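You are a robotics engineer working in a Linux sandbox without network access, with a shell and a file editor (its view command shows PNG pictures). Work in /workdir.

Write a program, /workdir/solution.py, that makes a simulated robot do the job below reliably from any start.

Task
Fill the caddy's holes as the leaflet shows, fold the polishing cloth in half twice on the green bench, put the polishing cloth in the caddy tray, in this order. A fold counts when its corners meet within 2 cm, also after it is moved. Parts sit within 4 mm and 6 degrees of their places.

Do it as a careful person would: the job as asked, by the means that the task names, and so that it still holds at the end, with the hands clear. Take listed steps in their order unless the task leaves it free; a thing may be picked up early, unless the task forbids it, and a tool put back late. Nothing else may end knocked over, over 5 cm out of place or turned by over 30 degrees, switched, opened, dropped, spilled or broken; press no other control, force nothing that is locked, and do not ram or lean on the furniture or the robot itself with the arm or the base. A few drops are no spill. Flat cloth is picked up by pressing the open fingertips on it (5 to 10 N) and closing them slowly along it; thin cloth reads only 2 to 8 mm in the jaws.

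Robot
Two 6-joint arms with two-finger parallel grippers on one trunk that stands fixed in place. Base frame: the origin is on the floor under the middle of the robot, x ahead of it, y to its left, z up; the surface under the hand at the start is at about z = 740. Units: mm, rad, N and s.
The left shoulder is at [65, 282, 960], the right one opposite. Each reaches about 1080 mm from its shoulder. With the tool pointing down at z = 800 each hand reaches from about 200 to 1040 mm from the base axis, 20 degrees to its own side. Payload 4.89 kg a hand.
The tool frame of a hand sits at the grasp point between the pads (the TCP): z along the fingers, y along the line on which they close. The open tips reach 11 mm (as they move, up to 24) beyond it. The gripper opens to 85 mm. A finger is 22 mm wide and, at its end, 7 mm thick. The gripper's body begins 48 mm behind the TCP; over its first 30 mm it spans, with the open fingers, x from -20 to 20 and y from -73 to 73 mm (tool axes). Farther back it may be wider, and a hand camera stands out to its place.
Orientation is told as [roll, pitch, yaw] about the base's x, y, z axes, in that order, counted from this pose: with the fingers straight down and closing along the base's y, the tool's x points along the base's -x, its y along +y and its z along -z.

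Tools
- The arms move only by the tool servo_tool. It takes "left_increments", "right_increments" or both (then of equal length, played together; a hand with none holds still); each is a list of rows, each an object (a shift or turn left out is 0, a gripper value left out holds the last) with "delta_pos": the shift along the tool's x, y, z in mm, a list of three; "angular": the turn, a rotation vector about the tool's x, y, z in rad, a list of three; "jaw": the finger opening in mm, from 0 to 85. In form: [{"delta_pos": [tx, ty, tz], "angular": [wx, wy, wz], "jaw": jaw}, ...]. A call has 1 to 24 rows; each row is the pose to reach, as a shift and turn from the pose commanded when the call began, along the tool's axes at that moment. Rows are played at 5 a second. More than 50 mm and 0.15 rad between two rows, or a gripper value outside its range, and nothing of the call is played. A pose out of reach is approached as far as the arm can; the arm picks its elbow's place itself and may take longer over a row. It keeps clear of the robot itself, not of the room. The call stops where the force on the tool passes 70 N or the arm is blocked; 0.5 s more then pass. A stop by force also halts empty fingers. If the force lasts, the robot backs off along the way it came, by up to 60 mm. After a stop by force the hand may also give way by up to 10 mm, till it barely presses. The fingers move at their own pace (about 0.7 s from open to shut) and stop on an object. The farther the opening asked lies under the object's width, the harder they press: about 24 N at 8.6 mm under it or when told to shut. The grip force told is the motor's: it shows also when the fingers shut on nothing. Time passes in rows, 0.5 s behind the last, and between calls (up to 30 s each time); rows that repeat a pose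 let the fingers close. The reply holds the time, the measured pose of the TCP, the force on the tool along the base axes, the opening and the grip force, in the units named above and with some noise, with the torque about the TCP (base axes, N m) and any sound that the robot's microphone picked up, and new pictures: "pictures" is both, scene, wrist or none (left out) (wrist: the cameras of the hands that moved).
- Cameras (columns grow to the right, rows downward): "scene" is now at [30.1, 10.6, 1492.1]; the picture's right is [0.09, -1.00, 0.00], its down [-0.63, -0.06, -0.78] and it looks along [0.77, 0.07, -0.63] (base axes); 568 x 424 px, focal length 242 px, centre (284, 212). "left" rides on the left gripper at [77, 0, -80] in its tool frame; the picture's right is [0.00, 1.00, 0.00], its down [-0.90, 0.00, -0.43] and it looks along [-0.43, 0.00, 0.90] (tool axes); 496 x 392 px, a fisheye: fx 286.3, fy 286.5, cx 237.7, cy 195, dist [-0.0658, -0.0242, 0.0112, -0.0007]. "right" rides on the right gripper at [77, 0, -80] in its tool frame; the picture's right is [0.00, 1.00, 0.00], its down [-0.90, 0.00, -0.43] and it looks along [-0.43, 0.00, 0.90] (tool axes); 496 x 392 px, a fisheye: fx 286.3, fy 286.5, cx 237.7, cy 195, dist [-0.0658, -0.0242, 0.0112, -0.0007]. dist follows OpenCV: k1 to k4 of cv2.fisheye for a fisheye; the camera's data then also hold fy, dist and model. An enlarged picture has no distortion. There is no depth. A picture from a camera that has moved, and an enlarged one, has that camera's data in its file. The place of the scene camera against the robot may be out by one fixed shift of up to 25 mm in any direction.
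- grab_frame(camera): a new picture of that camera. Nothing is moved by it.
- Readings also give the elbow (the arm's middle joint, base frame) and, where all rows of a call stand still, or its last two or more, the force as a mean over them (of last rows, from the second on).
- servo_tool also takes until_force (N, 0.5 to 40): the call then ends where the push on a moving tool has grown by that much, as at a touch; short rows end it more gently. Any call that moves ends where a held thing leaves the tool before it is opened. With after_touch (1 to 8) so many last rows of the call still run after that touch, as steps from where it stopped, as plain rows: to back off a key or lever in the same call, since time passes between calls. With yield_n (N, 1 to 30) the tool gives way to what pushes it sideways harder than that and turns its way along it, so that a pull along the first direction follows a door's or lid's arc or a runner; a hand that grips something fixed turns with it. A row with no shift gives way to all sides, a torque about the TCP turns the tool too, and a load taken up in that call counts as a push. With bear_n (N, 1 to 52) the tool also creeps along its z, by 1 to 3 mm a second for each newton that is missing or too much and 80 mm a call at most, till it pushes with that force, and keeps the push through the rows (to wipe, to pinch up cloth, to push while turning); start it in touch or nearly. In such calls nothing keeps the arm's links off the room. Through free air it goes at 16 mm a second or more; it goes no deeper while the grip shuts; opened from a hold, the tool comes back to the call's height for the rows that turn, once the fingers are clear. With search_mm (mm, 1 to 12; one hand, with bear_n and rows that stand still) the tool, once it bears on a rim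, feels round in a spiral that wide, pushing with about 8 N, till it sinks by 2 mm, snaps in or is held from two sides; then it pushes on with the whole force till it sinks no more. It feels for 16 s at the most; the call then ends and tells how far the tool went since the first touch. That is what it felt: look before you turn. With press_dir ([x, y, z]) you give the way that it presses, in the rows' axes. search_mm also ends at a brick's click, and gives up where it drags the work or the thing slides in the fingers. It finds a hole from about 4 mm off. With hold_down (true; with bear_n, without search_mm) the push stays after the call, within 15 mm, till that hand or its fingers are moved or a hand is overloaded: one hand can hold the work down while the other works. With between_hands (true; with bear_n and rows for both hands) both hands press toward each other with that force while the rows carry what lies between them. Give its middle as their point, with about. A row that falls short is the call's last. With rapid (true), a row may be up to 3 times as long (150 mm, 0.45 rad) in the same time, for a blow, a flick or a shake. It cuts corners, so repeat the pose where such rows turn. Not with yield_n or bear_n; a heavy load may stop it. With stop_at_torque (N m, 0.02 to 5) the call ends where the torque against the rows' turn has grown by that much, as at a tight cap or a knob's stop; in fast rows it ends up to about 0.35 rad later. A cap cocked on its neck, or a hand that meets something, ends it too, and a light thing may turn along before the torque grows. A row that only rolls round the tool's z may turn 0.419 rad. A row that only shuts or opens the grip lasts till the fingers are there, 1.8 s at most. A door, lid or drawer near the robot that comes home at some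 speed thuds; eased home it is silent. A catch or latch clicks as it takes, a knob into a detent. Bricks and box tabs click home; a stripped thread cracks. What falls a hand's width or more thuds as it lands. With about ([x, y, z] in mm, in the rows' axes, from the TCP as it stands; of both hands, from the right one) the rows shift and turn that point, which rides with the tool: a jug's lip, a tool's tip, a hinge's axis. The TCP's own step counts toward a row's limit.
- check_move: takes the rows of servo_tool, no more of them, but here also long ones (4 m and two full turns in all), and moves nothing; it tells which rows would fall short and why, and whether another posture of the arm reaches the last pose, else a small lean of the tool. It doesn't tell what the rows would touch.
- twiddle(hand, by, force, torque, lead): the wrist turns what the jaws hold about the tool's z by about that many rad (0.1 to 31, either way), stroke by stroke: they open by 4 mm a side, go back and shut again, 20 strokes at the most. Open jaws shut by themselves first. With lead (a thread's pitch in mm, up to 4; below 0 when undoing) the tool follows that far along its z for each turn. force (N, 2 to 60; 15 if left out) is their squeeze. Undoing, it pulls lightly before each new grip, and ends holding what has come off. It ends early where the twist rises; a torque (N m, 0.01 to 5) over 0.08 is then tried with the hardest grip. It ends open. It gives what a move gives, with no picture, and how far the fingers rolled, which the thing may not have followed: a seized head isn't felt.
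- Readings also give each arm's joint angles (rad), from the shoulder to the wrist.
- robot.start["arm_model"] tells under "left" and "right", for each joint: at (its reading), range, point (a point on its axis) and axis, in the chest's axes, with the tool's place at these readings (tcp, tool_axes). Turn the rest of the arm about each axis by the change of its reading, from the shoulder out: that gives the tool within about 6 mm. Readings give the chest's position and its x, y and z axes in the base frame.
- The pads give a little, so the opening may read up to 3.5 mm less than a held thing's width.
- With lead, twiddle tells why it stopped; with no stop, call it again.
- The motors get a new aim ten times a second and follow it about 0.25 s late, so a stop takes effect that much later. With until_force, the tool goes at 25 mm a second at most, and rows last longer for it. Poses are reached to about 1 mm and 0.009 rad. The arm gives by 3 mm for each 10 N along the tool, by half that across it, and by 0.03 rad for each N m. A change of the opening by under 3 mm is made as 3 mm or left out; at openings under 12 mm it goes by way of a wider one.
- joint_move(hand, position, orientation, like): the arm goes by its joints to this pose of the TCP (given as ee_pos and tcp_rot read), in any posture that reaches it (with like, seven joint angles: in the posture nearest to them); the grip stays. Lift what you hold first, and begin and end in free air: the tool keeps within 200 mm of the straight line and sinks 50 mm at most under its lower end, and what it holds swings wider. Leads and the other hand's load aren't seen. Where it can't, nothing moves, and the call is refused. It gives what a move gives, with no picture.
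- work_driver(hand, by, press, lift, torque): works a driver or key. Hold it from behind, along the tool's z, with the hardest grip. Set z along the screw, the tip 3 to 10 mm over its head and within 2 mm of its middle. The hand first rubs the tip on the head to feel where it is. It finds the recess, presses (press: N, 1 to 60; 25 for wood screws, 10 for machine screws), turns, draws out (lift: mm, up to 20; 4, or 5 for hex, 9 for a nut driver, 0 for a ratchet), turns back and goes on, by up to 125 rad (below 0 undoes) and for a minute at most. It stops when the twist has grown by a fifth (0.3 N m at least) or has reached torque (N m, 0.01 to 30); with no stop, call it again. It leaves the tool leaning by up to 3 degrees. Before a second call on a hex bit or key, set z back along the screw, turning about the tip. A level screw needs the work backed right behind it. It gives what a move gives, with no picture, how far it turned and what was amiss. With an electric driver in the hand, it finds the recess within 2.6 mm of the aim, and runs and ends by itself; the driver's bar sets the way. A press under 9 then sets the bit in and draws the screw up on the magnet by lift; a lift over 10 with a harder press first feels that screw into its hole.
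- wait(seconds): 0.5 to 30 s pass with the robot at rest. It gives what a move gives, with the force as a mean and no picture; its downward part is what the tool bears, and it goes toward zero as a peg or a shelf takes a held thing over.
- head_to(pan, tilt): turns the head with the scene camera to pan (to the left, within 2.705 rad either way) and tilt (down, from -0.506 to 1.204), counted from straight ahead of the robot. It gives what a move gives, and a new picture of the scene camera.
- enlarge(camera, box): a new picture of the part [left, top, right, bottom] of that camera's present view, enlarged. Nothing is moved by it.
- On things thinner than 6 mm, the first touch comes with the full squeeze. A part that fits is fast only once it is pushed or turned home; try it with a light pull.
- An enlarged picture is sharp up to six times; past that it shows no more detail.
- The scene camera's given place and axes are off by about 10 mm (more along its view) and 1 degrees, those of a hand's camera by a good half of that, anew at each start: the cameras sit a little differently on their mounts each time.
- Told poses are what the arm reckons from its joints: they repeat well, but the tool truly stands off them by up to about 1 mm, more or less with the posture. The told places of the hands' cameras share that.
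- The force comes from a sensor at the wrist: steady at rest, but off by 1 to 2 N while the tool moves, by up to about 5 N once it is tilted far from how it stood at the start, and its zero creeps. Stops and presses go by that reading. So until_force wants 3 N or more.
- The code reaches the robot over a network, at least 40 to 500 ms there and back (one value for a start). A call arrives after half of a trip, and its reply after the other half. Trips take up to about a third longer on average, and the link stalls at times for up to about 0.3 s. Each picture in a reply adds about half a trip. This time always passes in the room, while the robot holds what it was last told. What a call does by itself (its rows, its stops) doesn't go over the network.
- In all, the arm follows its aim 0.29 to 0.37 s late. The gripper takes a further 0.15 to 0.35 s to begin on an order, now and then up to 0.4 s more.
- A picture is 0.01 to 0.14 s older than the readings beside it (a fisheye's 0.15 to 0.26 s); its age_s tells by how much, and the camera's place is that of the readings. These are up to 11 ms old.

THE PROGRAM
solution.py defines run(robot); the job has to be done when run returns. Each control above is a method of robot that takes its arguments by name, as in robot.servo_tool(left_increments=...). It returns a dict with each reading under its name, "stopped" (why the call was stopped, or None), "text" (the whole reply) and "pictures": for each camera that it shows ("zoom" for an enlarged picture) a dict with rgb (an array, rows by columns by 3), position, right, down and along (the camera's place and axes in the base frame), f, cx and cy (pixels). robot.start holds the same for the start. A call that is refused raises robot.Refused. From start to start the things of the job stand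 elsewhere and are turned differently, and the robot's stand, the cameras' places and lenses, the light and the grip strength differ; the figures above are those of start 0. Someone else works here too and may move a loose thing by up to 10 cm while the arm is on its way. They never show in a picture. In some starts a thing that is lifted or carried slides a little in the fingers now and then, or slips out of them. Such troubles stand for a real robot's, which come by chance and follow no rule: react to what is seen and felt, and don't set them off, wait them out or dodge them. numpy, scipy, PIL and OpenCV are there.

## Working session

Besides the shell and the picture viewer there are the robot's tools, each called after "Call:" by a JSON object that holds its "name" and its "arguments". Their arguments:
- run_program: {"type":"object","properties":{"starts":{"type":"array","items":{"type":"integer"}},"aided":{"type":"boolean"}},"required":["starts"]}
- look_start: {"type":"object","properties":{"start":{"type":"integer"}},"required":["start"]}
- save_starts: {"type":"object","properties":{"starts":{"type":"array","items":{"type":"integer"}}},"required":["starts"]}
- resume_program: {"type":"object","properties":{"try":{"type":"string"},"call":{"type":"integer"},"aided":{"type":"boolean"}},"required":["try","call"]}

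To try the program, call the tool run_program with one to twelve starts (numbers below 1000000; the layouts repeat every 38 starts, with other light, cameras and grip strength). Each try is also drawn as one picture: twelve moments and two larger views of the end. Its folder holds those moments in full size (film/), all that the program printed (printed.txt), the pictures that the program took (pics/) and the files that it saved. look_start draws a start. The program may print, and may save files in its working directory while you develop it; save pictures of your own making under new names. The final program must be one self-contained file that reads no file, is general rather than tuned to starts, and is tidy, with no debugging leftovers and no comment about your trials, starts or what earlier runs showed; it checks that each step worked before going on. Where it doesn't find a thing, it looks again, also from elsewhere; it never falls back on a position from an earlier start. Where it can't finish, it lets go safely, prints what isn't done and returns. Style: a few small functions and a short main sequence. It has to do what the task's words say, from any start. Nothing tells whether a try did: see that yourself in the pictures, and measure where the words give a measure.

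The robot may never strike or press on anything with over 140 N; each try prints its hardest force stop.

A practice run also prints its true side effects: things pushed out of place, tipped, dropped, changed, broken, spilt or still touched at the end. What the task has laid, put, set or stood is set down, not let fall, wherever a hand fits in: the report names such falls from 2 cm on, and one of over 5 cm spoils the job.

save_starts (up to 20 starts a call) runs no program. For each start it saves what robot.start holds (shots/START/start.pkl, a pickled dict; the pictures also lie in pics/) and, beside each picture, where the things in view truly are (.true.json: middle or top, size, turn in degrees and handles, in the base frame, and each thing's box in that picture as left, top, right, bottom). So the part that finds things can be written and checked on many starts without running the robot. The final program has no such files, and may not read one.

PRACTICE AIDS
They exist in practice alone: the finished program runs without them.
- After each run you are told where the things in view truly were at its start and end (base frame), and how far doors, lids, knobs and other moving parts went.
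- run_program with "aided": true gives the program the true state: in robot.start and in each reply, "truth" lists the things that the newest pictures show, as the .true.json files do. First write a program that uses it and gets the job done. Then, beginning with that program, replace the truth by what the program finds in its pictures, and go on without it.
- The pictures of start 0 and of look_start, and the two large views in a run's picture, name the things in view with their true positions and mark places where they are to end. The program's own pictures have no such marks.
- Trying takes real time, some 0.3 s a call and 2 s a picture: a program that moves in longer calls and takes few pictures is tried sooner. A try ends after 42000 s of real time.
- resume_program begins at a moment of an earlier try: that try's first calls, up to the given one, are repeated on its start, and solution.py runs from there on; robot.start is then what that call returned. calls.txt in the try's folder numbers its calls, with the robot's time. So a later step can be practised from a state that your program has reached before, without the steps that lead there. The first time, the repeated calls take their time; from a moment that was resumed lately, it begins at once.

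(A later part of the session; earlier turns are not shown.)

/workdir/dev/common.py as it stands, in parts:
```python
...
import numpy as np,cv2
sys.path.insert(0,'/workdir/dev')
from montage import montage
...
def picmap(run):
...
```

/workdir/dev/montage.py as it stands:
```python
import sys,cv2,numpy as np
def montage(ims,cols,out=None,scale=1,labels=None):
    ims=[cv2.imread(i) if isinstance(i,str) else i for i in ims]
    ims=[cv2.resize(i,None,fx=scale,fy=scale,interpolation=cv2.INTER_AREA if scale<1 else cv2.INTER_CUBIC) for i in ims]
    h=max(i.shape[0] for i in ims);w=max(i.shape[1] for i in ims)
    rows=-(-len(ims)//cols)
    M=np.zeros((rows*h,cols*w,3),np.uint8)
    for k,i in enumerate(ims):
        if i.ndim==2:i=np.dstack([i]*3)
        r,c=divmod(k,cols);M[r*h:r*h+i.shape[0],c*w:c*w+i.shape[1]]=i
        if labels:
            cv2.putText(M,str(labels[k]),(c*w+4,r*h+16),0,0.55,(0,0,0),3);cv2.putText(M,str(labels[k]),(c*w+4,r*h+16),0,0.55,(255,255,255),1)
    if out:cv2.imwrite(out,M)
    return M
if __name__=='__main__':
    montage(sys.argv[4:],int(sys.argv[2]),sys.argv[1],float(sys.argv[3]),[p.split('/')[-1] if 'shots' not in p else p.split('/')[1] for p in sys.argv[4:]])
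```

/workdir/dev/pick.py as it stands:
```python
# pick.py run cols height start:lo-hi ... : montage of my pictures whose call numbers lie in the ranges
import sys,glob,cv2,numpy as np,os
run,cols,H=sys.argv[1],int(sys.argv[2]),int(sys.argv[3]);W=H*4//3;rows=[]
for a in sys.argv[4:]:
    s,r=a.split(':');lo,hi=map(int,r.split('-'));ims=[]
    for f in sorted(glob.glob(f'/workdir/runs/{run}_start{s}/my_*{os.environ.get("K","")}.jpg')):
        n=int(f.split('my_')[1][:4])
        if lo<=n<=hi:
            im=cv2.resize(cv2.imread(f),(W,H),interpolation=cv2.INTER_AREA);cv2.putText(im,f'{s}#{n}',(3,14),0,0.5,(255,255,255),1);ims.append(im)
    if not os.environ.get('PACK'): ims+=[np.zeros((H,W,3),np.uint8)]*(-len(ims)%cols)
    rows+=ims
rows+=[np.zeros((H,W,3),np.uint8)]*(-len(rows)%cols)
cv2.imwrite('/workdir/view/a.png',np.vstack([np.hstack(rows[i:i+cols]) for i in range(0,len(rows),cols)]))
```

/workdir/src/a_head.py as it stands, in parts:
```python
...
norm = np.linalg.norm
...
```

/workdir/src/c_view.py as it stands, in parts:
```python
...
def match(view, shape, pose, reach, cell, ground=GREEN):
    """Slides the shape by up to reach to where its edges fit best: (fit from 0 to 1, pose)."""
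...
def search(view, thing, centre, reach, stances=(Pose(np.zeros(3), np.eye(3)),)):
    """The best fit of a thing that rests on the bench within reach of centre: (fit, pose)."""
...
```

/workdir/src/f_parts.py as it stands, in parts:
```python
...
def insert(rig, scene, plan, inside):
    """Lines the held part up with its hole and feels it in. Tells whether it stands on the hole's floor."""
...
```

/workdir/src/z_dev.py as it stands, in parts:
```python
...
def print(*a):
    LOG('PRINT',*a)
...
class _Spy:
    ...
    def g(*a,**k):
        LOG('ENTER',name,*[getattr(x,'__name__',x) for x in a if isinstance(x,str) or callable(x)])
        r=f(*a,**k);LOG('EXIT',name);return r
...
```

View /workdir/view/a.png

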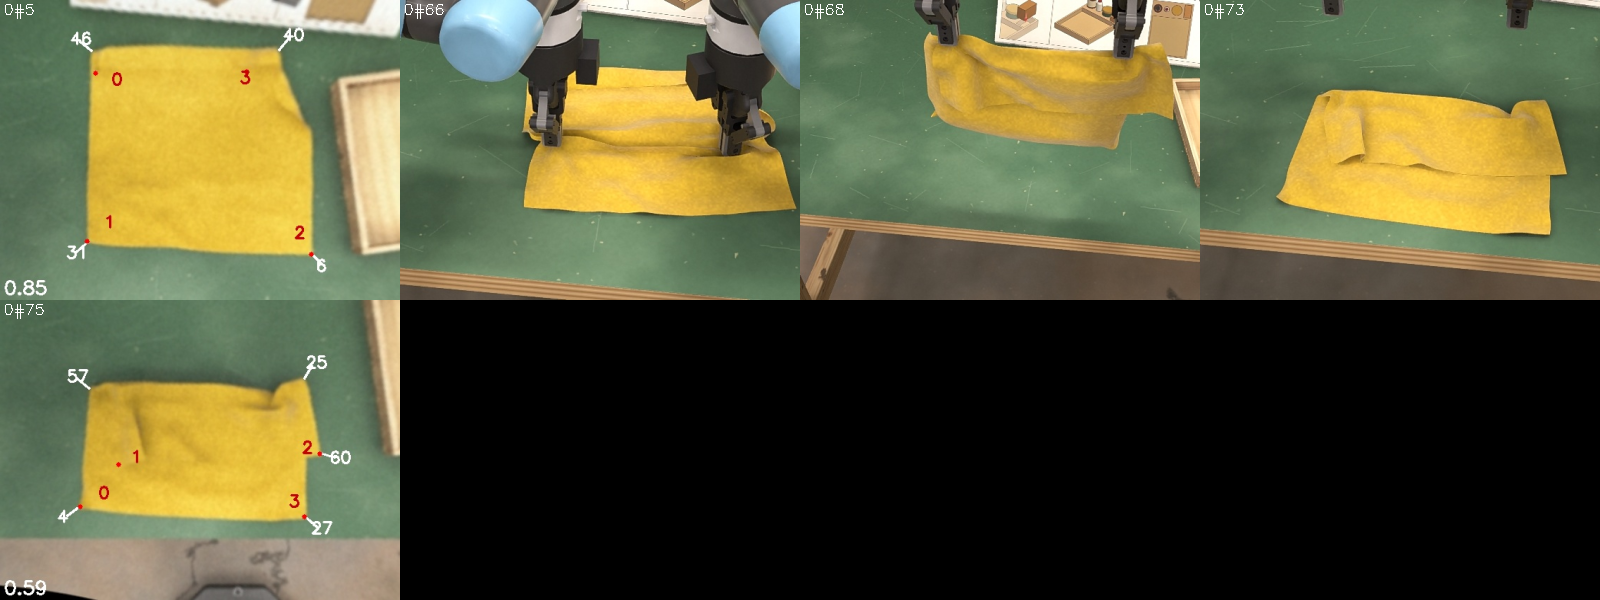

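```bash
cd /workdir; cat src/x4.py | cut -c1-200; python3 dev/story.py 064; python3 dev/story.py 065; python3 dev/story.py 066; grep -E "RESULT|TROUBLE" runs/06[456]*/log.txt | cut -c6-200 | head -50
```

```text
RUN='050_start0'
V={}
def land(rig, free, frame):
    over,kind=V['over'],V['kind']
    def go(zs): rig.move({hand: [leaned(hand, holding(Pose(free[hand].hems[hand].p + frame.R @ (-over, 0, z), frame.R), rig.grips[hand])) for z in zs] for hand in HANDS}, 12)
    def say(t):
        rig.views(['left']);L=frame.local(own());LOG('AT',t,*[str(L[k].round().astype(int)) for k in V['order']])
    C=own();top=np.argsort(-C[:,2])[:2];bot=np.argsort(-C[:,2])[2:]
    V['order']=[max(top,key=lambda k:C[k,1]),max(bot,key=lambda k:C[k,1]),min(top,key=lambda k:C[k,1]),min(bot,key=lambda k:C[k,1])]
    if kind=='rev':
        go((25,5));say('down');tipzoom(rig,'left')
        rig.rows({hand: [{}] * 6 + [{"jaw": jaw, "delta_pos": [0, -side * jaw / 2, 0]} for jaw in (12, 16, 20, 24, 28, 32, 32, 32)]
              for hand, side in SIDE.items()}, bear_n=5)
    else:
        go((25,8));say('down');tipzoom(rig,'left')
        rig.rows({hand: [{"jaw": jaw, "delta_pos": [0, -side * (jaw / 2+d), tips(0)-tips(jaw)]} for jaw,d in [(j,0) for j in (12, 20, 28, 36, 44, 44, 44)]+[(44,d) for d in range(6,50,6)]]
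              for hand, side in SIDE.items()})
    tipzoom(rig,'left')
    rig.rise(HANDS, 90);say('end ')
    C=own();o=V['order'];LOG('RESULT',HEM,over,kind,(C[o[0]]-C[o[1]])@frame.R,(C[o[2]]-C[o[3]])@frame.R)
    for h,k in zip(HANDS,o[1::2]): hz(rig,h,C[k],45)
def cycle(rig,site,edge,variants):
    global HEM
    for hem,over,kind in variants:
        HEM=hem;V.update(over=over,kind=kind)
        try:
            if edge is None: edge=spread(rig,site,own().mean(0))
            else:
                sheet=see_cloth(rig,site,'left',edge.at((75,0,0)))
                edge={h:corner_near(sheet,edge.at((-15,s*CLOTH/2,0)),50) for h,s in SIDE.items()}
            edge=first_fold(rig,site,edge)
        except Trouble as t:
            LOG('TROUBLE',t);set_down(rig,site);edge=None
def run(robot):
    rig,site,caddy=resumed(robot,RUN)
    release(rig,holders(rig))
    cycle(rig,site,None,[(12,17,'rev'),(12,5,'wipe'),(12,17,'rev'),(12,5,'wipe'),(20,17,'rev')])
0: s.5 R? s.5 r?w3 R? s.47 R? r?x R? s.46 R? r?x R?w4 s.44 R?w7 r?w5 R2
0: s.49
0: s.85 n(290,28,10) F1#5 L1 R2 n(282,2,30) s.84 n(292,5,20) F1#31 L0 R3 n(284,13,10) n(286,10,6) fold1<10 21> s.49 F1#63 L1 R3w8 s.52 l1x l1 one s.48 r3w28 r3 s.48 l2 sp255 s.91 n(294,2,16) F1#136 L1 R0w4 one s.42 l?w3 one s.25 s.25 r?w9 sp254 s.39 r1w37 r1 s.54 l0 s.88 n(286,27,2) F1#219 L3w3 R2 n(289,1,13) n(288,1,14) fold1<8 12>
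066_start0/log.txt:TROUBLE the cloth's free end does not lie flat
066_start0/log.txt:RESULT 12 5 wipe [-4.7 -6.   7. ] [12.9 16.1  1. ]
066_start0/log.txt:TROUBLE a corner of the cloth is not where it should be
066_start0/log.txt:TROUBLE stopped in row 6 (right hand): the held thing left the tool; the commanded pose is now the measured one
066_start0/log.txt:RESULT 20 17 rev [-5.4 -4.9  2. ] [-7.1  9.9  0. ]
```

```bash
cd /workdir && python3 dev/f2.py 067 061 | cut -c1-220; python3 dev/cl.py 067; PACK=1 K='[z]' python3 dev/pick.py 067 6 230 6:225-275 11:320-376 16:275-328 13:350-402
```

```text
067_2    L(0 0)R(-122 5 119)(-120 4 130) L(0 5)R(12 2 5)(-1 8 22) L(0 5)R(10 2 2)(-1 8 22) L(0 5)R(10 2 2)(2 10 16) L(0 5)R(11 3 2)(3 10 4)
067_4    L(4 -2)R(-120 -5 118)(-119 -2 126) L(17 -6)R(-4 -6 8)(3 -1 14) L(18 -4)R(-2 -0 5)(12 1 11) L(17 -5)R(-2 -0 2)(13 1 0)
067_6    L(3 -1)R(-79 -10 112)(-78 -7 119) L(1 2)R(4 -10 14)(9 -5 20) L(2 2)R(8 -3 12)(10 1 16) L(2 3)R(10 -1 4)(12 3 11)
067_7    L(6 -2)R(-113 -3 138)(-114 1 140) L(7 0)R(9 4 25)(9 8 29) L(6 2)R(10 8 21)(10 11 24) L(7 1)R(14 10 3)(13 13 4)
067_11    L(-0 -0)R(-121 -4 135)(-122 -16 131) L(3 -1)R(-3 -6 26)(1 -17 21) L(2 -0)R(1 -4 25)(2 -17 22) L(2 -0)R(17 -1 5)(18 -18 8)
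067_13    L(2 -1)R(-116 -2 122)(-113 -4 135) L(2 -0)R(-5 -3 17)(10 -1 24) L(1 1)R(-5 -3 16)(10 -1 23) L(-4 2)R(29 -35 -1)(9 -4 21) L(-3 2)R(29 -35 -1)(8 0 16) L(-4 2)R(29 -35 -1)(9 3 6) 
    L(3 -1)R(-111 1 128)(-110 -0 138) L(7 1)R(6 6 18)(17 8 24) L(7 1)R(10 10 15)(18 12 19) L(6 1)R(16 13 7)(19 16 8)
067_14    L(2 -1)R(-113 8 132)(-113 -1 138) L(3 1)R(3 15 23)(14 10 25) L(3 1)R(5 19 19)(15 14 21) L(3 1)R(7 23 -2)(15 19 1)
067_15    L(2 -1)R(-122 6 130)(-121 -5 133) L(2 -0)R(-9 8 23)(1 0 22) L(-2 5)R(1 -78 -0)(1 -1 21) L(-2 5)R(1 -78 -0)(0 2 15) L(-2 5)R(1 -78 -0)(2 4 4)
067_16    L(0 0)R(-115 -4 131)(-114 -13 133) L(1 1)R(5 -5 19)(14 -12 17) L(1 1)R(7 -1 17)(20 -9 13) L(1 1)R(10 2 1)(18 -6 3)
061_22    L(6 -2)R(-114 -3 134)(-115 -11 138) L(9 -4)R(1 3 36)(10 -3 36) L(9 -4)R(0 6 34)(10 0 34) L(10 -2)R(3 7 32)(12 3 30) L(9 -2)R(11 12 10)(14 10 10)
061_29    L(3 -1)R(-110 0 139)(-111 -12 140) L(4 1)R(11 9 36)(16 1 35) L(4 2)R(11 9 36)(12 -1 40) L(4 2)R(22 17 1)(18 13 13)
061_30    L(3 -0)R(-96 -5 140)(-111 -12 131) L(6 0)R(27 7 29)(18 -5 38) L(7 3)R(28 8 30)(26 -2 37) L(7 4)R(34 15 20)(35 4 27) L(7 4)R(33 20 5)(37 13 12)
 2 L (-1 12 2)(5 2 6) | w1.7(-1 10)(6 1) | w1.2(-2 10)(-16 -1 y14)
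 2 R (3 21 -2)(-22 -19 3)(-20 1 2)(-12 6 5) | w2.0(2 22)(-21 -13 y-6)(-19 2)(-12 8) | w2.0(3 21)(-20 -19 y23)(-20 2)(-12 8) | w2.0(3 22)(-27 -19 y-5)(-20 3)(-11 8)
 4 L (-1 16 -1)(-1 5 1) | w1.9(-1 11)(-1 3) | w1.6(-1 11)(3 2)
 4 R (-3 22 11)(-16 8 3)(8 8 11)(-4 16 8) | w3.5(-7 22)(-21 8)(7 9)(-3 27)
 6 L (-1 15 5)(-3 6 7) | w1.5(-2 14)(-4 8)
 6 R (3 14 2)(-1 11 2)(-6 14 8)(-5 19 15) | w3.2(3 15)(-0 14)(-5 20)(-4 25)
 7 L (1 15 1)(-5 10 5) | w3.1(1 21)(-4 17)
 7 R (-6 19 -8)(-10 1 2)(-10 20 2)(-5 20 2) | w3.1(-7 18)(-11 2)(-8 23)(-3 27)
11 L (-7 7 -4)(-5 10 0) | w2.9(-6 8)(-1 18)
11 R (18 10 1)(16 12 2)(-4 22 2)(-11 8 8) | w2.9(18 5 y8)(15 11)(-6 20)(-11 14) | w2.0(79 -152 y193)(15 10)(-6 20)(-12 14) | w2.0(25 -148 y203)(15 10)(-6 20)(-12 14)
13 L (-2 19 2)(4 8 4) | w2.0(-3 15)(5 7) | w2.0(-6 13)(-39 -13 y9)
13 R (18 5 0)(20 5 3)(-29 -9 1)(8 12 6) | w1.7(18 1 y4)(21 1 y4)(-29 -9 y-4)(8 14) | w1.7(-4 -219 y165)(1 -233 y256)(71 -217 y136)(7 14) | w1.7(-16 -233 y141)(8 -254 y237)(49 -223 y146)(7 15)
13 L (-3 16 1)(2 7 2) | w3.3(-3 16)(1 9)
13 R (6 9 0)(-3 -5 2)(1 19 6)(3 22 8) | w4.3(5 9)(-3 -3)(-0 20)(2 24) | w2.3(4 9)(-3 -9)(-0 21)(4 23)
14 L (-7 16 0)(2 15 4) | w2.3(-7 18)(2 18)
14 R (-6 8 -2)(-13 -13 8)(-5 15 -6)(-12 17 1) | w2.3(-8 6)(-16 -7 y-7)(-3 13)(-7 31) | w2.3(-7 7)(-16 -18 y3)(-3 14)(-5 31) | w2.3(-7 7)(-17 -23 y4)(-3 14)(-5 31)
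15 L (-2 12 -2)(6 10 0) | w2.0(-2 13)(7 17) | w2.0(-4 12)(-43 -52 y-24)
15 R (-16 15 1)(-4 21 -1)(-37 -61 2)(-10 18 8) | w2.9(-17 13)(-4 22)(-36 -47 y-32)(-10 20) | w2.3(-17 14)(-5 22)(-39 -103 y46)(-9 19) | w2.3(-17 14)(-5 23)(-38 -110 y38)(-9 20)
16 L (-9 11 -1)(-7 9 5) | w1.9(-8 10)(-1 14)
16 R (9 16 3)(9 11 4)(-2 19 2)(-12 18 5) | w2.9(10 17)(9 12)(-8 25)(-15 26)
```

View /workdir/view/a.png

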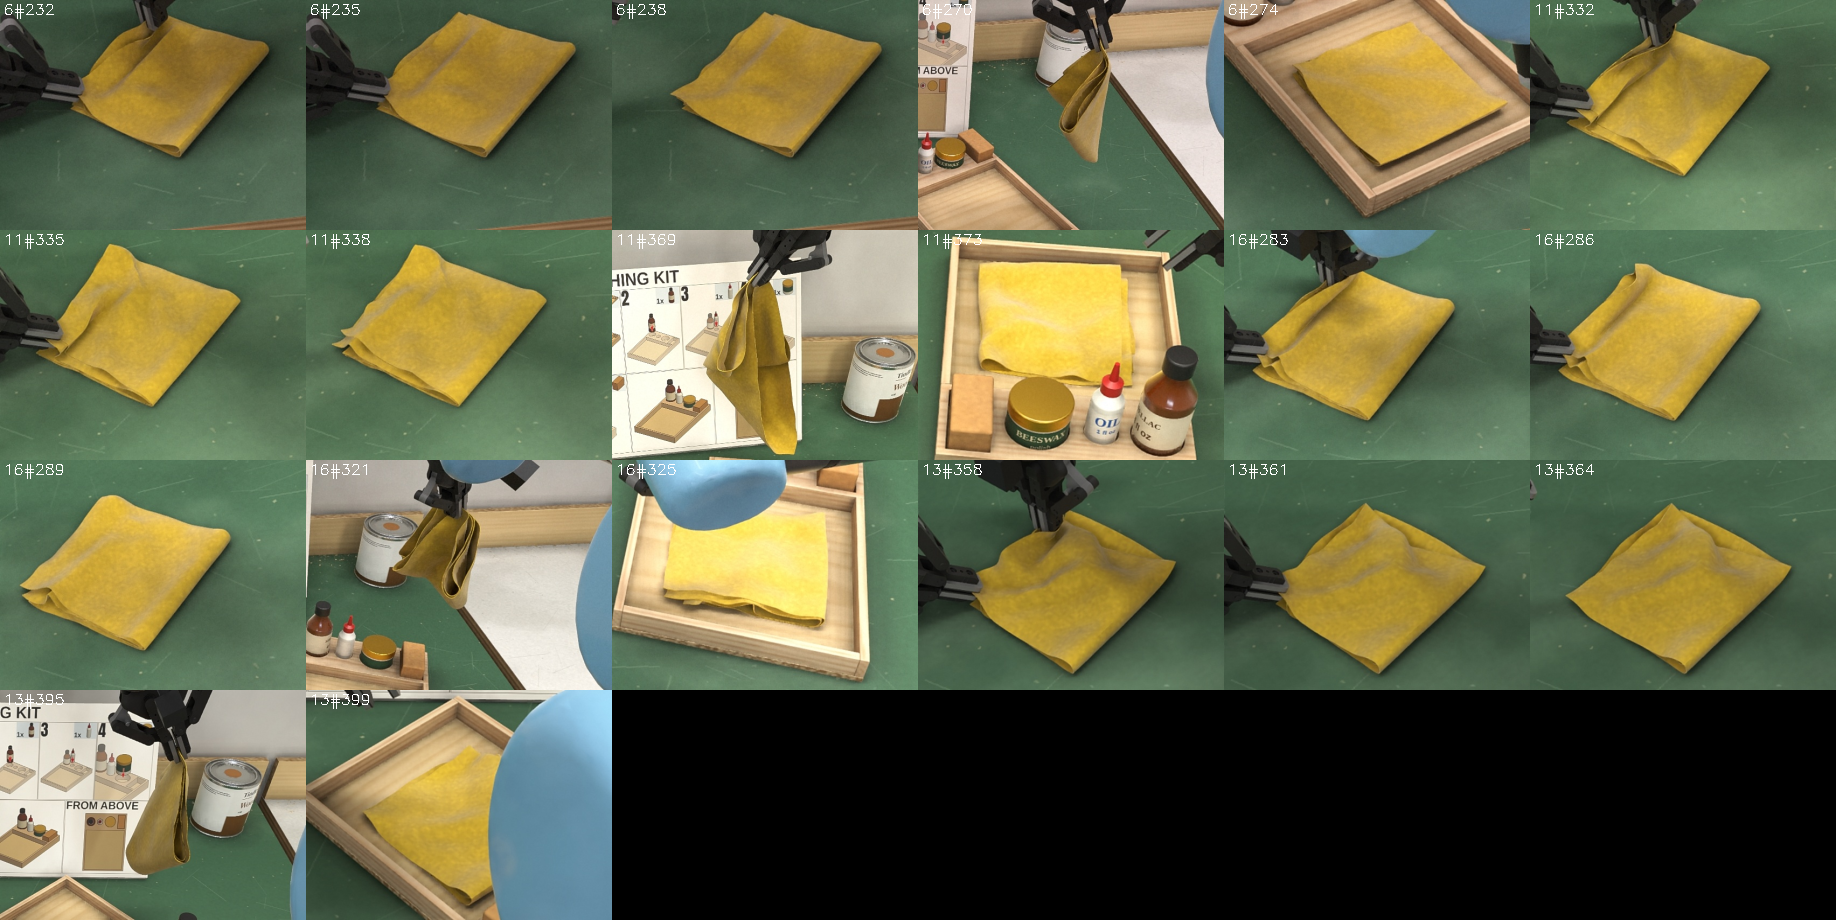

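```bash
cd /workdir && cat > dev/grip.py <<'E'
import sys,glob,re
for f in sorted(glob.glob(f'/workdir/runs/{sys.argv[1]}_start*/log.txt')):
    L=[l for l in open(f) if l.startswith('  #')];out=[]
    for i,l in enumerate(L):
        if "'bear_n': 7" in l and 'stopped' not in l:
            h=re.search(r' ([LR])\d+ \[',l)[1];s=[]
            for m in L[i:i+4]:
                if q:=re.search(rf' {h}\d+ \[[^w]*w([\d.]+) g(\d+)',m):
                    if float(q[1])>12: s.append('O');break
                    s.append(q[2])
            out.append(re.search(r' w([\d.]+)',l)[1]+':'+','.join(s))
    print(f.split('/')[3][9:],*out)
E
python3 dev/grip.py 070; PACK=1 K='[sz]' python3 dev/pick.py 070 8 200 12:96-130 12:238-260 19:277-300 0:245-330 17:180-400
```

```text
0 2.3:3,3,4 3.6:5,2,2 1.7:10,10,10 2.0:13,13 2.0:24,3,2 2.0:8,8,7,8 1.7:13,12,13 2.0:24,24,24,24 2.0:12,12,11,11 1.3:0,0,O 2.0:15,15,1,1 1.7:24,0,O 2.3:9,8,8 2.3:4,4,4,4 2.0:18,18,18 2.3:2,2,2 3.3:4,4,3,3 9.2:19,4,3,4 2.0:13,12,13,12 2.3:15,16,15,15 2.0:1,1,1,1 1.7:15,15,14 2.0:11,12,11,12 44.6:O 44.6:O 44.6:O
10
12 3.2:3,1,O 10.8:15,6,6 2.8:4,1,3
17 2.0:2,2,1 3.2:4,2,0,O 2.0:3,4,3 2.8:4,4,4 1.6:39,0,O 2.0:22,22,22 2.0:0,0,O 2.4:2,2 2.4:2,0,O 2.4:6,6,6 2.0:9,9 4.4:12,13,12 2.8:6,0,O 2.8:2,3,2 2.8:3,2,2,2 2.0:22,22,22 3.2:5,5,5,5 2.4:2,1,O 2.0:39,10,11 1.6:37,2,1,2 2.0:0,0,O 2.0:2,1 2.0:0,0,O 3.6:7,7,7 2.0:6,6 2.4:0,0,O 2.4:4,4,4 2.4:2,2,1 10.4:0,1,2 2.0:1,1,O 2.0:31,31,31,31 2.4:2,2,2 2.4:2,2,2,2
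18 1.9:4,3,3 1.9:18,17,18 1.6:4,4,4 2.5:8,8 2.5:3,3,2 1.6:0,0,O 1.9:16,15,15,16 1.6:36,23,23 2.5:3,3,4 1.6:2,2,2 2.8:0,0,O 1.9:5,4 1.9:1,0,O 1.6:16,16,16
19 2.4:2,2,2 2.4:2,0,O 2.0:4,4,4 1.6:4,5,4 2.0:3,3 1.6:10,11,10 2.0:28,29,29,29 3.2:4,5,4
5 2.9:6,5,6 1.9:2,2,2 1.9:0,0,O 1.9:17,16,18,17 2.4:0,0,O 2.9:5,5,5 1.6:16,16,16,16 2.4:7,6 2.4:2,2,2 1.9:0,0,O 2.9:2,1,O 1.9:13,13,13,13
8
```

View /workdir/view/a.png

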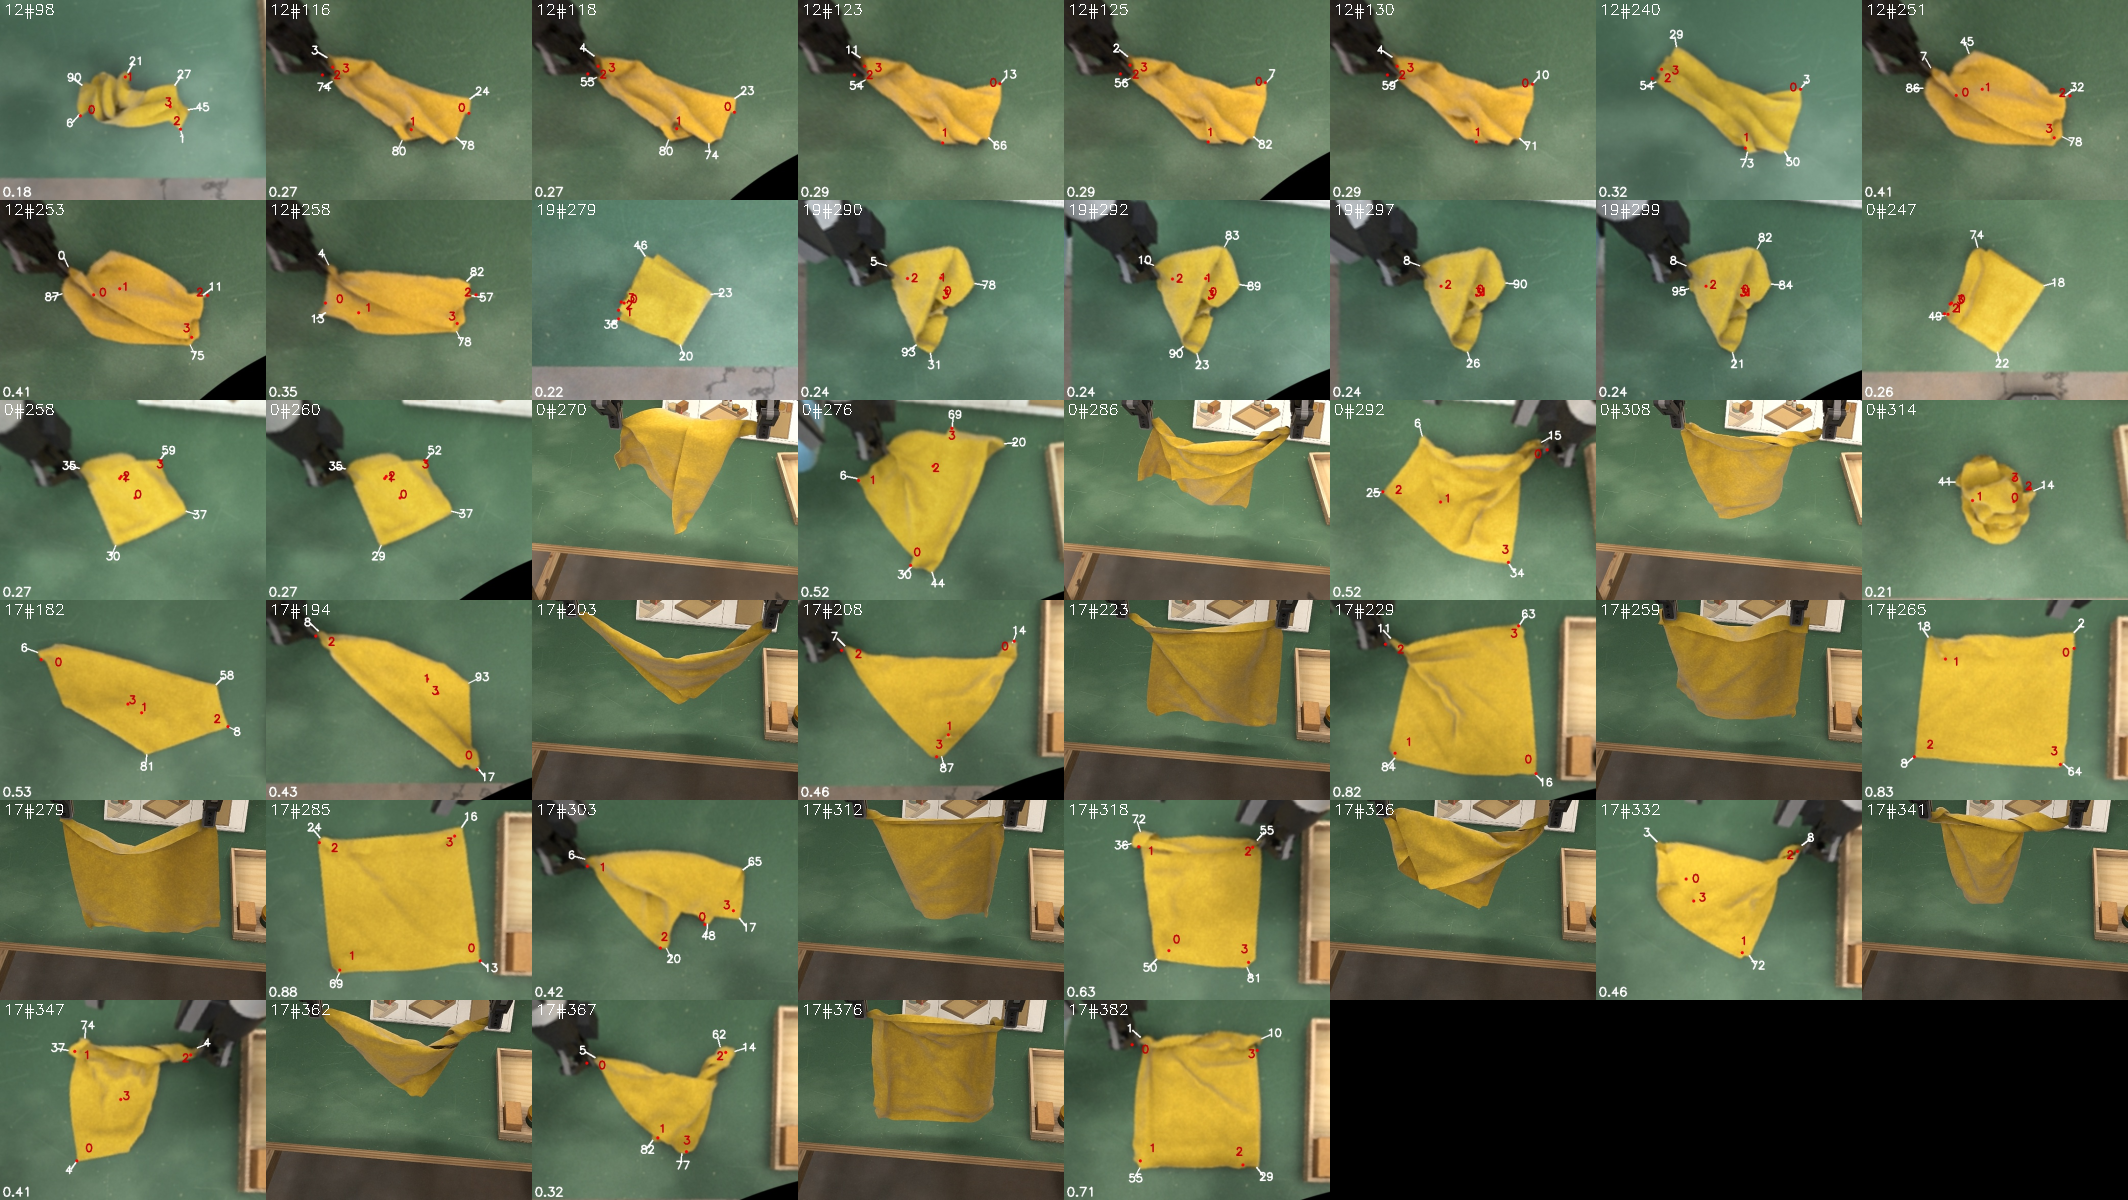

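```bash
cd /workdir && cat > dev/crumple.py <<'E'
import sys,glob,re,ast,numpy as np,collections
S=collections.defaultdict(list);pics=[]
for f in sorted(glob.glob('/workdir/runs/0[67]*_start*/log.txt')):
    if f.split('/')[3][:3] not in sys.argv[1:]: continue
    C=None;H=['']*4;last={};n=0;done=[0]*4
    for l in open(f):
        w=l.split()
        if m:=re.match(r'  #(\d+) ',l): n=int(m[1])
        if 'TRUE polishing cloth' in l: C=np.array(ast.literal_eval(l[l.index('[['):l.index(']]')+2]),float)
        if l.startswith('ENTER pinch_up'): style=w[3][0]
        if C is None: continue
        if "'bear_n': 7" in l and 'stopped' not in l:
            P=np.array(re.search(r' ([LR])\d+ \[([^\]]*)\]',l)[2].split(),float);d=np.linalg.norm(C[:,:2]-P[:2],axis=1)
            ks=np.where(d<(50 if style=='h' else 30))[0]
            for k in ks: H[k]+=style.upper() if len(ks)>1 else style
        if l.startswith('SHEET') and float(w[1])>0.68:
            for x,y,db in re.findall(r'\((-?\d+),(-?\d+)\) d(\d+)',l):
                d=np.linalg.norm(C[:,:2]-(float(x),float(y)),axis=1);k=d.argmin()
                if k in np.argsort(C[:,0])[:2] and d[k]<35 and not done[k]:
                    S[k%2,H[k][-3:]].append(int(db));done[k]=int(db)>55
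                    if done[k]: pics.append((f.split('/')[3],n,int(k),H[k]))
for k in sorted(S): print(int(k[0]),k[1] or '-',sorted(S[k]))
print(pics)
E
python3 dev/crumple.py 061 063 067 070
```

```text
0 - [1, 5, 17, 28, 30]
0 T [0, 1, 7]
0 Th [29]
0 Thh [29]
0 Tt [53]
0 Tth [2]
0 h [9, 23, 25]
0 hh [16]
0 hhh [0, 0, 0, 0, 0, 0, 0, 1, 1, 3, 3, 3, 4, 7, 7, 8, 8, 8, 9, 10, 13, 14, 17, 19, 22, 22, 24, 24, 24, 24, 26, 26, 27, 27, 29, 29, 29, 30, 30, 31, 33, 34, 35, 35, 36]
0 hht [41]
0 hth [9]
0 htt [0]
0 t [0, 0, 0, 0, 0, 2, 3, 4, 4, 6, 6, 7, 8, 8, 10, 11, 12, 13, 16, 19, 19, 22, 24, 26, 28, 30, 32, 32, 32, 35, 36, 42, 45]
0 tT [6, 7, 10, 39]
0 tTh [7]
0 tTt [0]
0 th [2, 3, 6, 15, 17, 23, 23, 24, 27, 32, 37]
0 thT [1, 4, 25, 29, 43]
0 thh [0, 5, 8, 12, 13, 16, 21, 23, 26, 29]
0 tht [0, 7, 9, 12, 28, 29]
0 tt [2, 5, 6, 7, 8, 11, 16, 22, 26, 27, 28, 43]
0 tth [0, 12, 20]
0 ttt [0, 0, 0, 6, 6, 10, 17, 17, 17]
1 - [18, 25, 26, 28, 30, 31, 31, 33, 34, 35, 35, 36, 36, 41, 76, 84, 86]
1 T [1, 2, 4, 7, 9, 16, 19, 21, 24, 31, 37]
1 TT [6, 10]
1 TTT [13, 28]
1 TTh [21, 91]
1 TTt [16, 17, 21]
1 Th [6, 7, 15, 29]
1 Thh [19]
1 TtT [16]
1 Tth [8]
1 Ttt [37, 88]
1 h [11, 12, 14, 19, 29, 36, 49, 84]
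1 hT [39]
1 hTT [9]
1 hh [14, 16, 36]
1 hhh [0, 0, 1, 1, 2, 5, 6, 8, 8, 9, 9, 10, 10, 11, 12, 12, 13, 14, 14, 15, 15, 15, 15, 15, 16, 16, 17, 18, 18, 18, 19, 19, 19, 21, 21, 22, 22, 23, 25, 28, 30]
1 ht [3, 13]
1 hth [32]
1 t [0, 0, 1, 2, 4, 5, 6, 6, 17, 17, 18, 25, 31, 34, 41, 94]
1 tT [16]
1 th [6, 9, 13, 20]
1 thT [2, 5, 16, 20]
1 thh [9, 14, 16, 19, 20, 31]
1 tht [16]
1 tt [4, 12, 16, 35, 64]
1 tth [0, 14, 25]
1 ttt [1, 8, 8, 12, 18, 19, 78]
[('061_start28', 179, 1, 't'), ('063_start12', 152, 3, ''), ('063_start32', 317, 3, 'h'), ('067_start11', 145, 3, ''), ('067_start15', 381, 3, 'ttt'), ('067_start9', 299, 3, 'TTtt'), ('067_start9', 325, 1, 'TTh'), ('070_start17', 229, 1, ''), ('070_start17', 265, 3, 'tt')]
```

```bash
cd /workdir && PACK=1 K='[c]' python3 dev/pick.py 070 10 150 17:208-295; cp view/a.png view/b1.png; PACK=1 K='[c]' python3 dev/pick.py 067 10 150 9:270-396 15:360-420; python3 -c "
import cv2,numpy as np
a,b=cv2.imread('view/b1.png'),cv2.imread('view/a.png');cv2.imwrite('view/a.png',np.vstack([a,b]))"
```

```text
(no output)
```

View /workdir/view/a.png

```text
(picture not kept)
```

```bash
cd /workdir; awk '/^  #/{n=substr($1,2)+0} n>=96&&n<=118' runs/070_start8/log.txt | grep -v -e 'TRUE polishing cl' -e "'pictures'" | cut -c1-170; echo; awk '/^  #/{n=substr($1,2)+0} n>=114&&n<=168' runs/070_start10/log.txt | grep -E -e 'TRUE cork|plan|PRINT|closer' | cut -c1-170 | awk 'NR<8||/plan|PRINT/||NR>18'; python3 - <<'E'
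import sys;sys.path.insert(0,'/workdir/dev')
from common import *
ims=[]
for run,ns in (('070_start8',range(108,116)),('070_start10',range(160,166))):
    m=picmap(run)
    for n in ns:
        for c,f in m.get(n,{}).items():
            im=cv2.imread(f);cv2.putText(im,f'{run[9:]}#{n}{c[0]}',(5,20),0,0.7,(255,255,255),2)
            if c=='right' or run[-2:]=='10': ims.append(im)
ims=ims[:8]
while len(ims)%4: ims.append(0*ims[0])
cv2.imwrite('/workdir/view/a.png',np.vstack([np.hstack(ims[i:i+4]) for i in range(0,len(ims),4)]))
E
```

```text
  #96 servo t=208.8/250 L10 [539.8 519.3 1118.9] [0 0 0] F[0.2 0.3 -1.1] w85.1 g0 R10 [699.9 -60.5 895.0] [ 0  0 15] F[-0.9 -0.6 0.7] w85.1 g0 
  #98 servo t=211.4/252 R1 [700.1 -59.9 854.9] [ 0  0 15] F[-0.8 -0.9 0.8] w80.3 g0 
  #100 servo t=215.8/256 R8 [699.6 -59.0 789.9] [ 0  0 15] F[-0.2 -0.4 0.8] w80.3 g0 {'until_force': 6}
closer 0.91 [0.  0.1 0. ]
  #102 servo t=217.8/257 R1 [699.5 -59.0 789.9] [ 0  0 15] F[-0.3 -0.1 0.5] w80.3 g0 
  #103 servo t=220.0/259 R4 [699.6 -59.9 790.2] [ 0  0 15] F[-1.1 -0.3 1.3] w55.2 g32 
      TRUE beeswax jar [699.0, -59.0, 767.0] 97.0 0
  #104 servo t=222.3/262 R8 [699.0 -59.1 930.1] [ 0  0 15] F[-0.4 -0.3 -1.0] w55.2 g32 
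      TRUE beeswax jar [699.0, -59.0, 907.0] 97.0 0
  #105 servo t=225.3/264 R12 [857.0 -295.1 874.0] [ 0  0 -4] F[-0.7 -0.7 1.1] w44.9 g0  stopped in row 11 (right hand): the held thing left the tool; the commanded pose i
      TRUE oil dropper [823.0, -251.0, 797.0] -166.0 0
      TRUE beeswax jar [862.0, -295.0, 783.0] 113.0 124
PRINT Trying again: stopped in row 11 (right hand): the held thing left the tool; the commanded pose is now the measured one
  #106 servo t=226.5/265 L2 [539.9 519.1 1118.9] [0 0 0] F[-0.3 0.4 -0.8] w85.1 g0 
  #107 servo t=227.4/266 L1 [539.9 519.1 1118.9] [0 0 0] F[-0.5 0.2 -0.3] w85.1 g0 
  #108 servo t=229.0/267 R2 [857.0 -295.1 874.0] [ 0  0 -4] F[-0.8 -0.8 0.9] w59.6 g0 
  #109 servo t=230.2/267 R2 [857.2 -294.7 909.3] [ 0  0 -4] F[-1.0 -0.6 -0.4] w59.6 g0 
  #110 servo t=232.6/269 L8 [719.9 219.3 1199.4] [0 0 0] F[-0.7 0.4 -0.6] w85.1 g0 R8 [720.4 -220.2 1200.3] [0 0 0] F[-0.6 -0.8 0.6] w85.1 g0 
  #112 servo t=243.8/285 L4 [800.5 150.2 1060.4] [0 0 0] F[-0.4 0.1 0.0] w85.1 g0 R4 [800.5 -149.4 1059.8] [0 0 0] F[-0.1 0.3 1.3] w85.1 g0 
  #114 servo t=255.3/301 L7 [760.0 430.1 1099.6] [0 0 0] F[-0.4 -0.4 -0.5] w85.1 g0 R7 [760.3 -430.0 1099.1] [0 0 0] F[-0.7 -0.7 0.5] w85.1 g0 
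  #116 servo t=265.9/314 L8 [599.7 159.5 1080.8] [0 0 0] F[-0.5 0.2 -0.8] w85.1 g0 R8 [600.2 -159.5 1080.8] [0 0 0] F[-0.5 -0.6 0.3] w85.1 g0 
PRINT Not done: not found: beeswax jar
  #118 servo t=277.4/329 L9 [539.5 520.4 1119.9] [0 0 0] F[0.0 -0.2 -0.7] w85.1 g0 R9 [539.0 -519.8 1120.2] [0 0 0] F[-0.8 -0.9 0.9] w85.1 g0 

plan cork block True 8.2 left 0.0 [892.4 157.1 740. ] [ 606.6 -118.4  746. ]
      TRUE cork block [918.0, 204.0, 758.0] 87.0 90
closer 0.04 [-2.  -2.4  0. ]
PRINT Trying again: the cork block is not in the jaws
plan cork block True 8.47 left 0.0 [912.8 205.  740. ] [ 606.7 -118.8  746. ]
closer 0.35 [-5.   2.2  0. ]
      TRUE cork block [916.0, 204.0, 758.0] -111.0 90
      TRUE cork block [608.0, -120.0, 786.0] -40.0 89
      TRUE cork block [607.0, -120.0, 797.0] -11.0 89
      TRUE cork block [608.0, -120.0, 795.0] -41.0 90
      TRUE cork block [607.0, -120.0, 794.0] -39.0 90
      TRUE cork block [607.0, -120.0, 786.0] -43.0 89
      TRUE cork block [608.0, -120.0, 786.0] -43.0 88
      TRUE cork block [608.0, -120.0, 797.0] -29.0 88
      TRUE cork block [608.0, -119.0, 834.0] 90.0 90
      TRUE cork block [822.0, 99.0, 775.0] -136.0 90
PRINT Trying again: stopped in row 10 (left hand): the held thing left the tool; the commanded pose is now the measured one
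plan cork block True 8.11 left 0.0 [831.7  90.5 740. ] [ 603.8 -116.8  746. ]
PRINT Trying again: the cork block is not where it was
```

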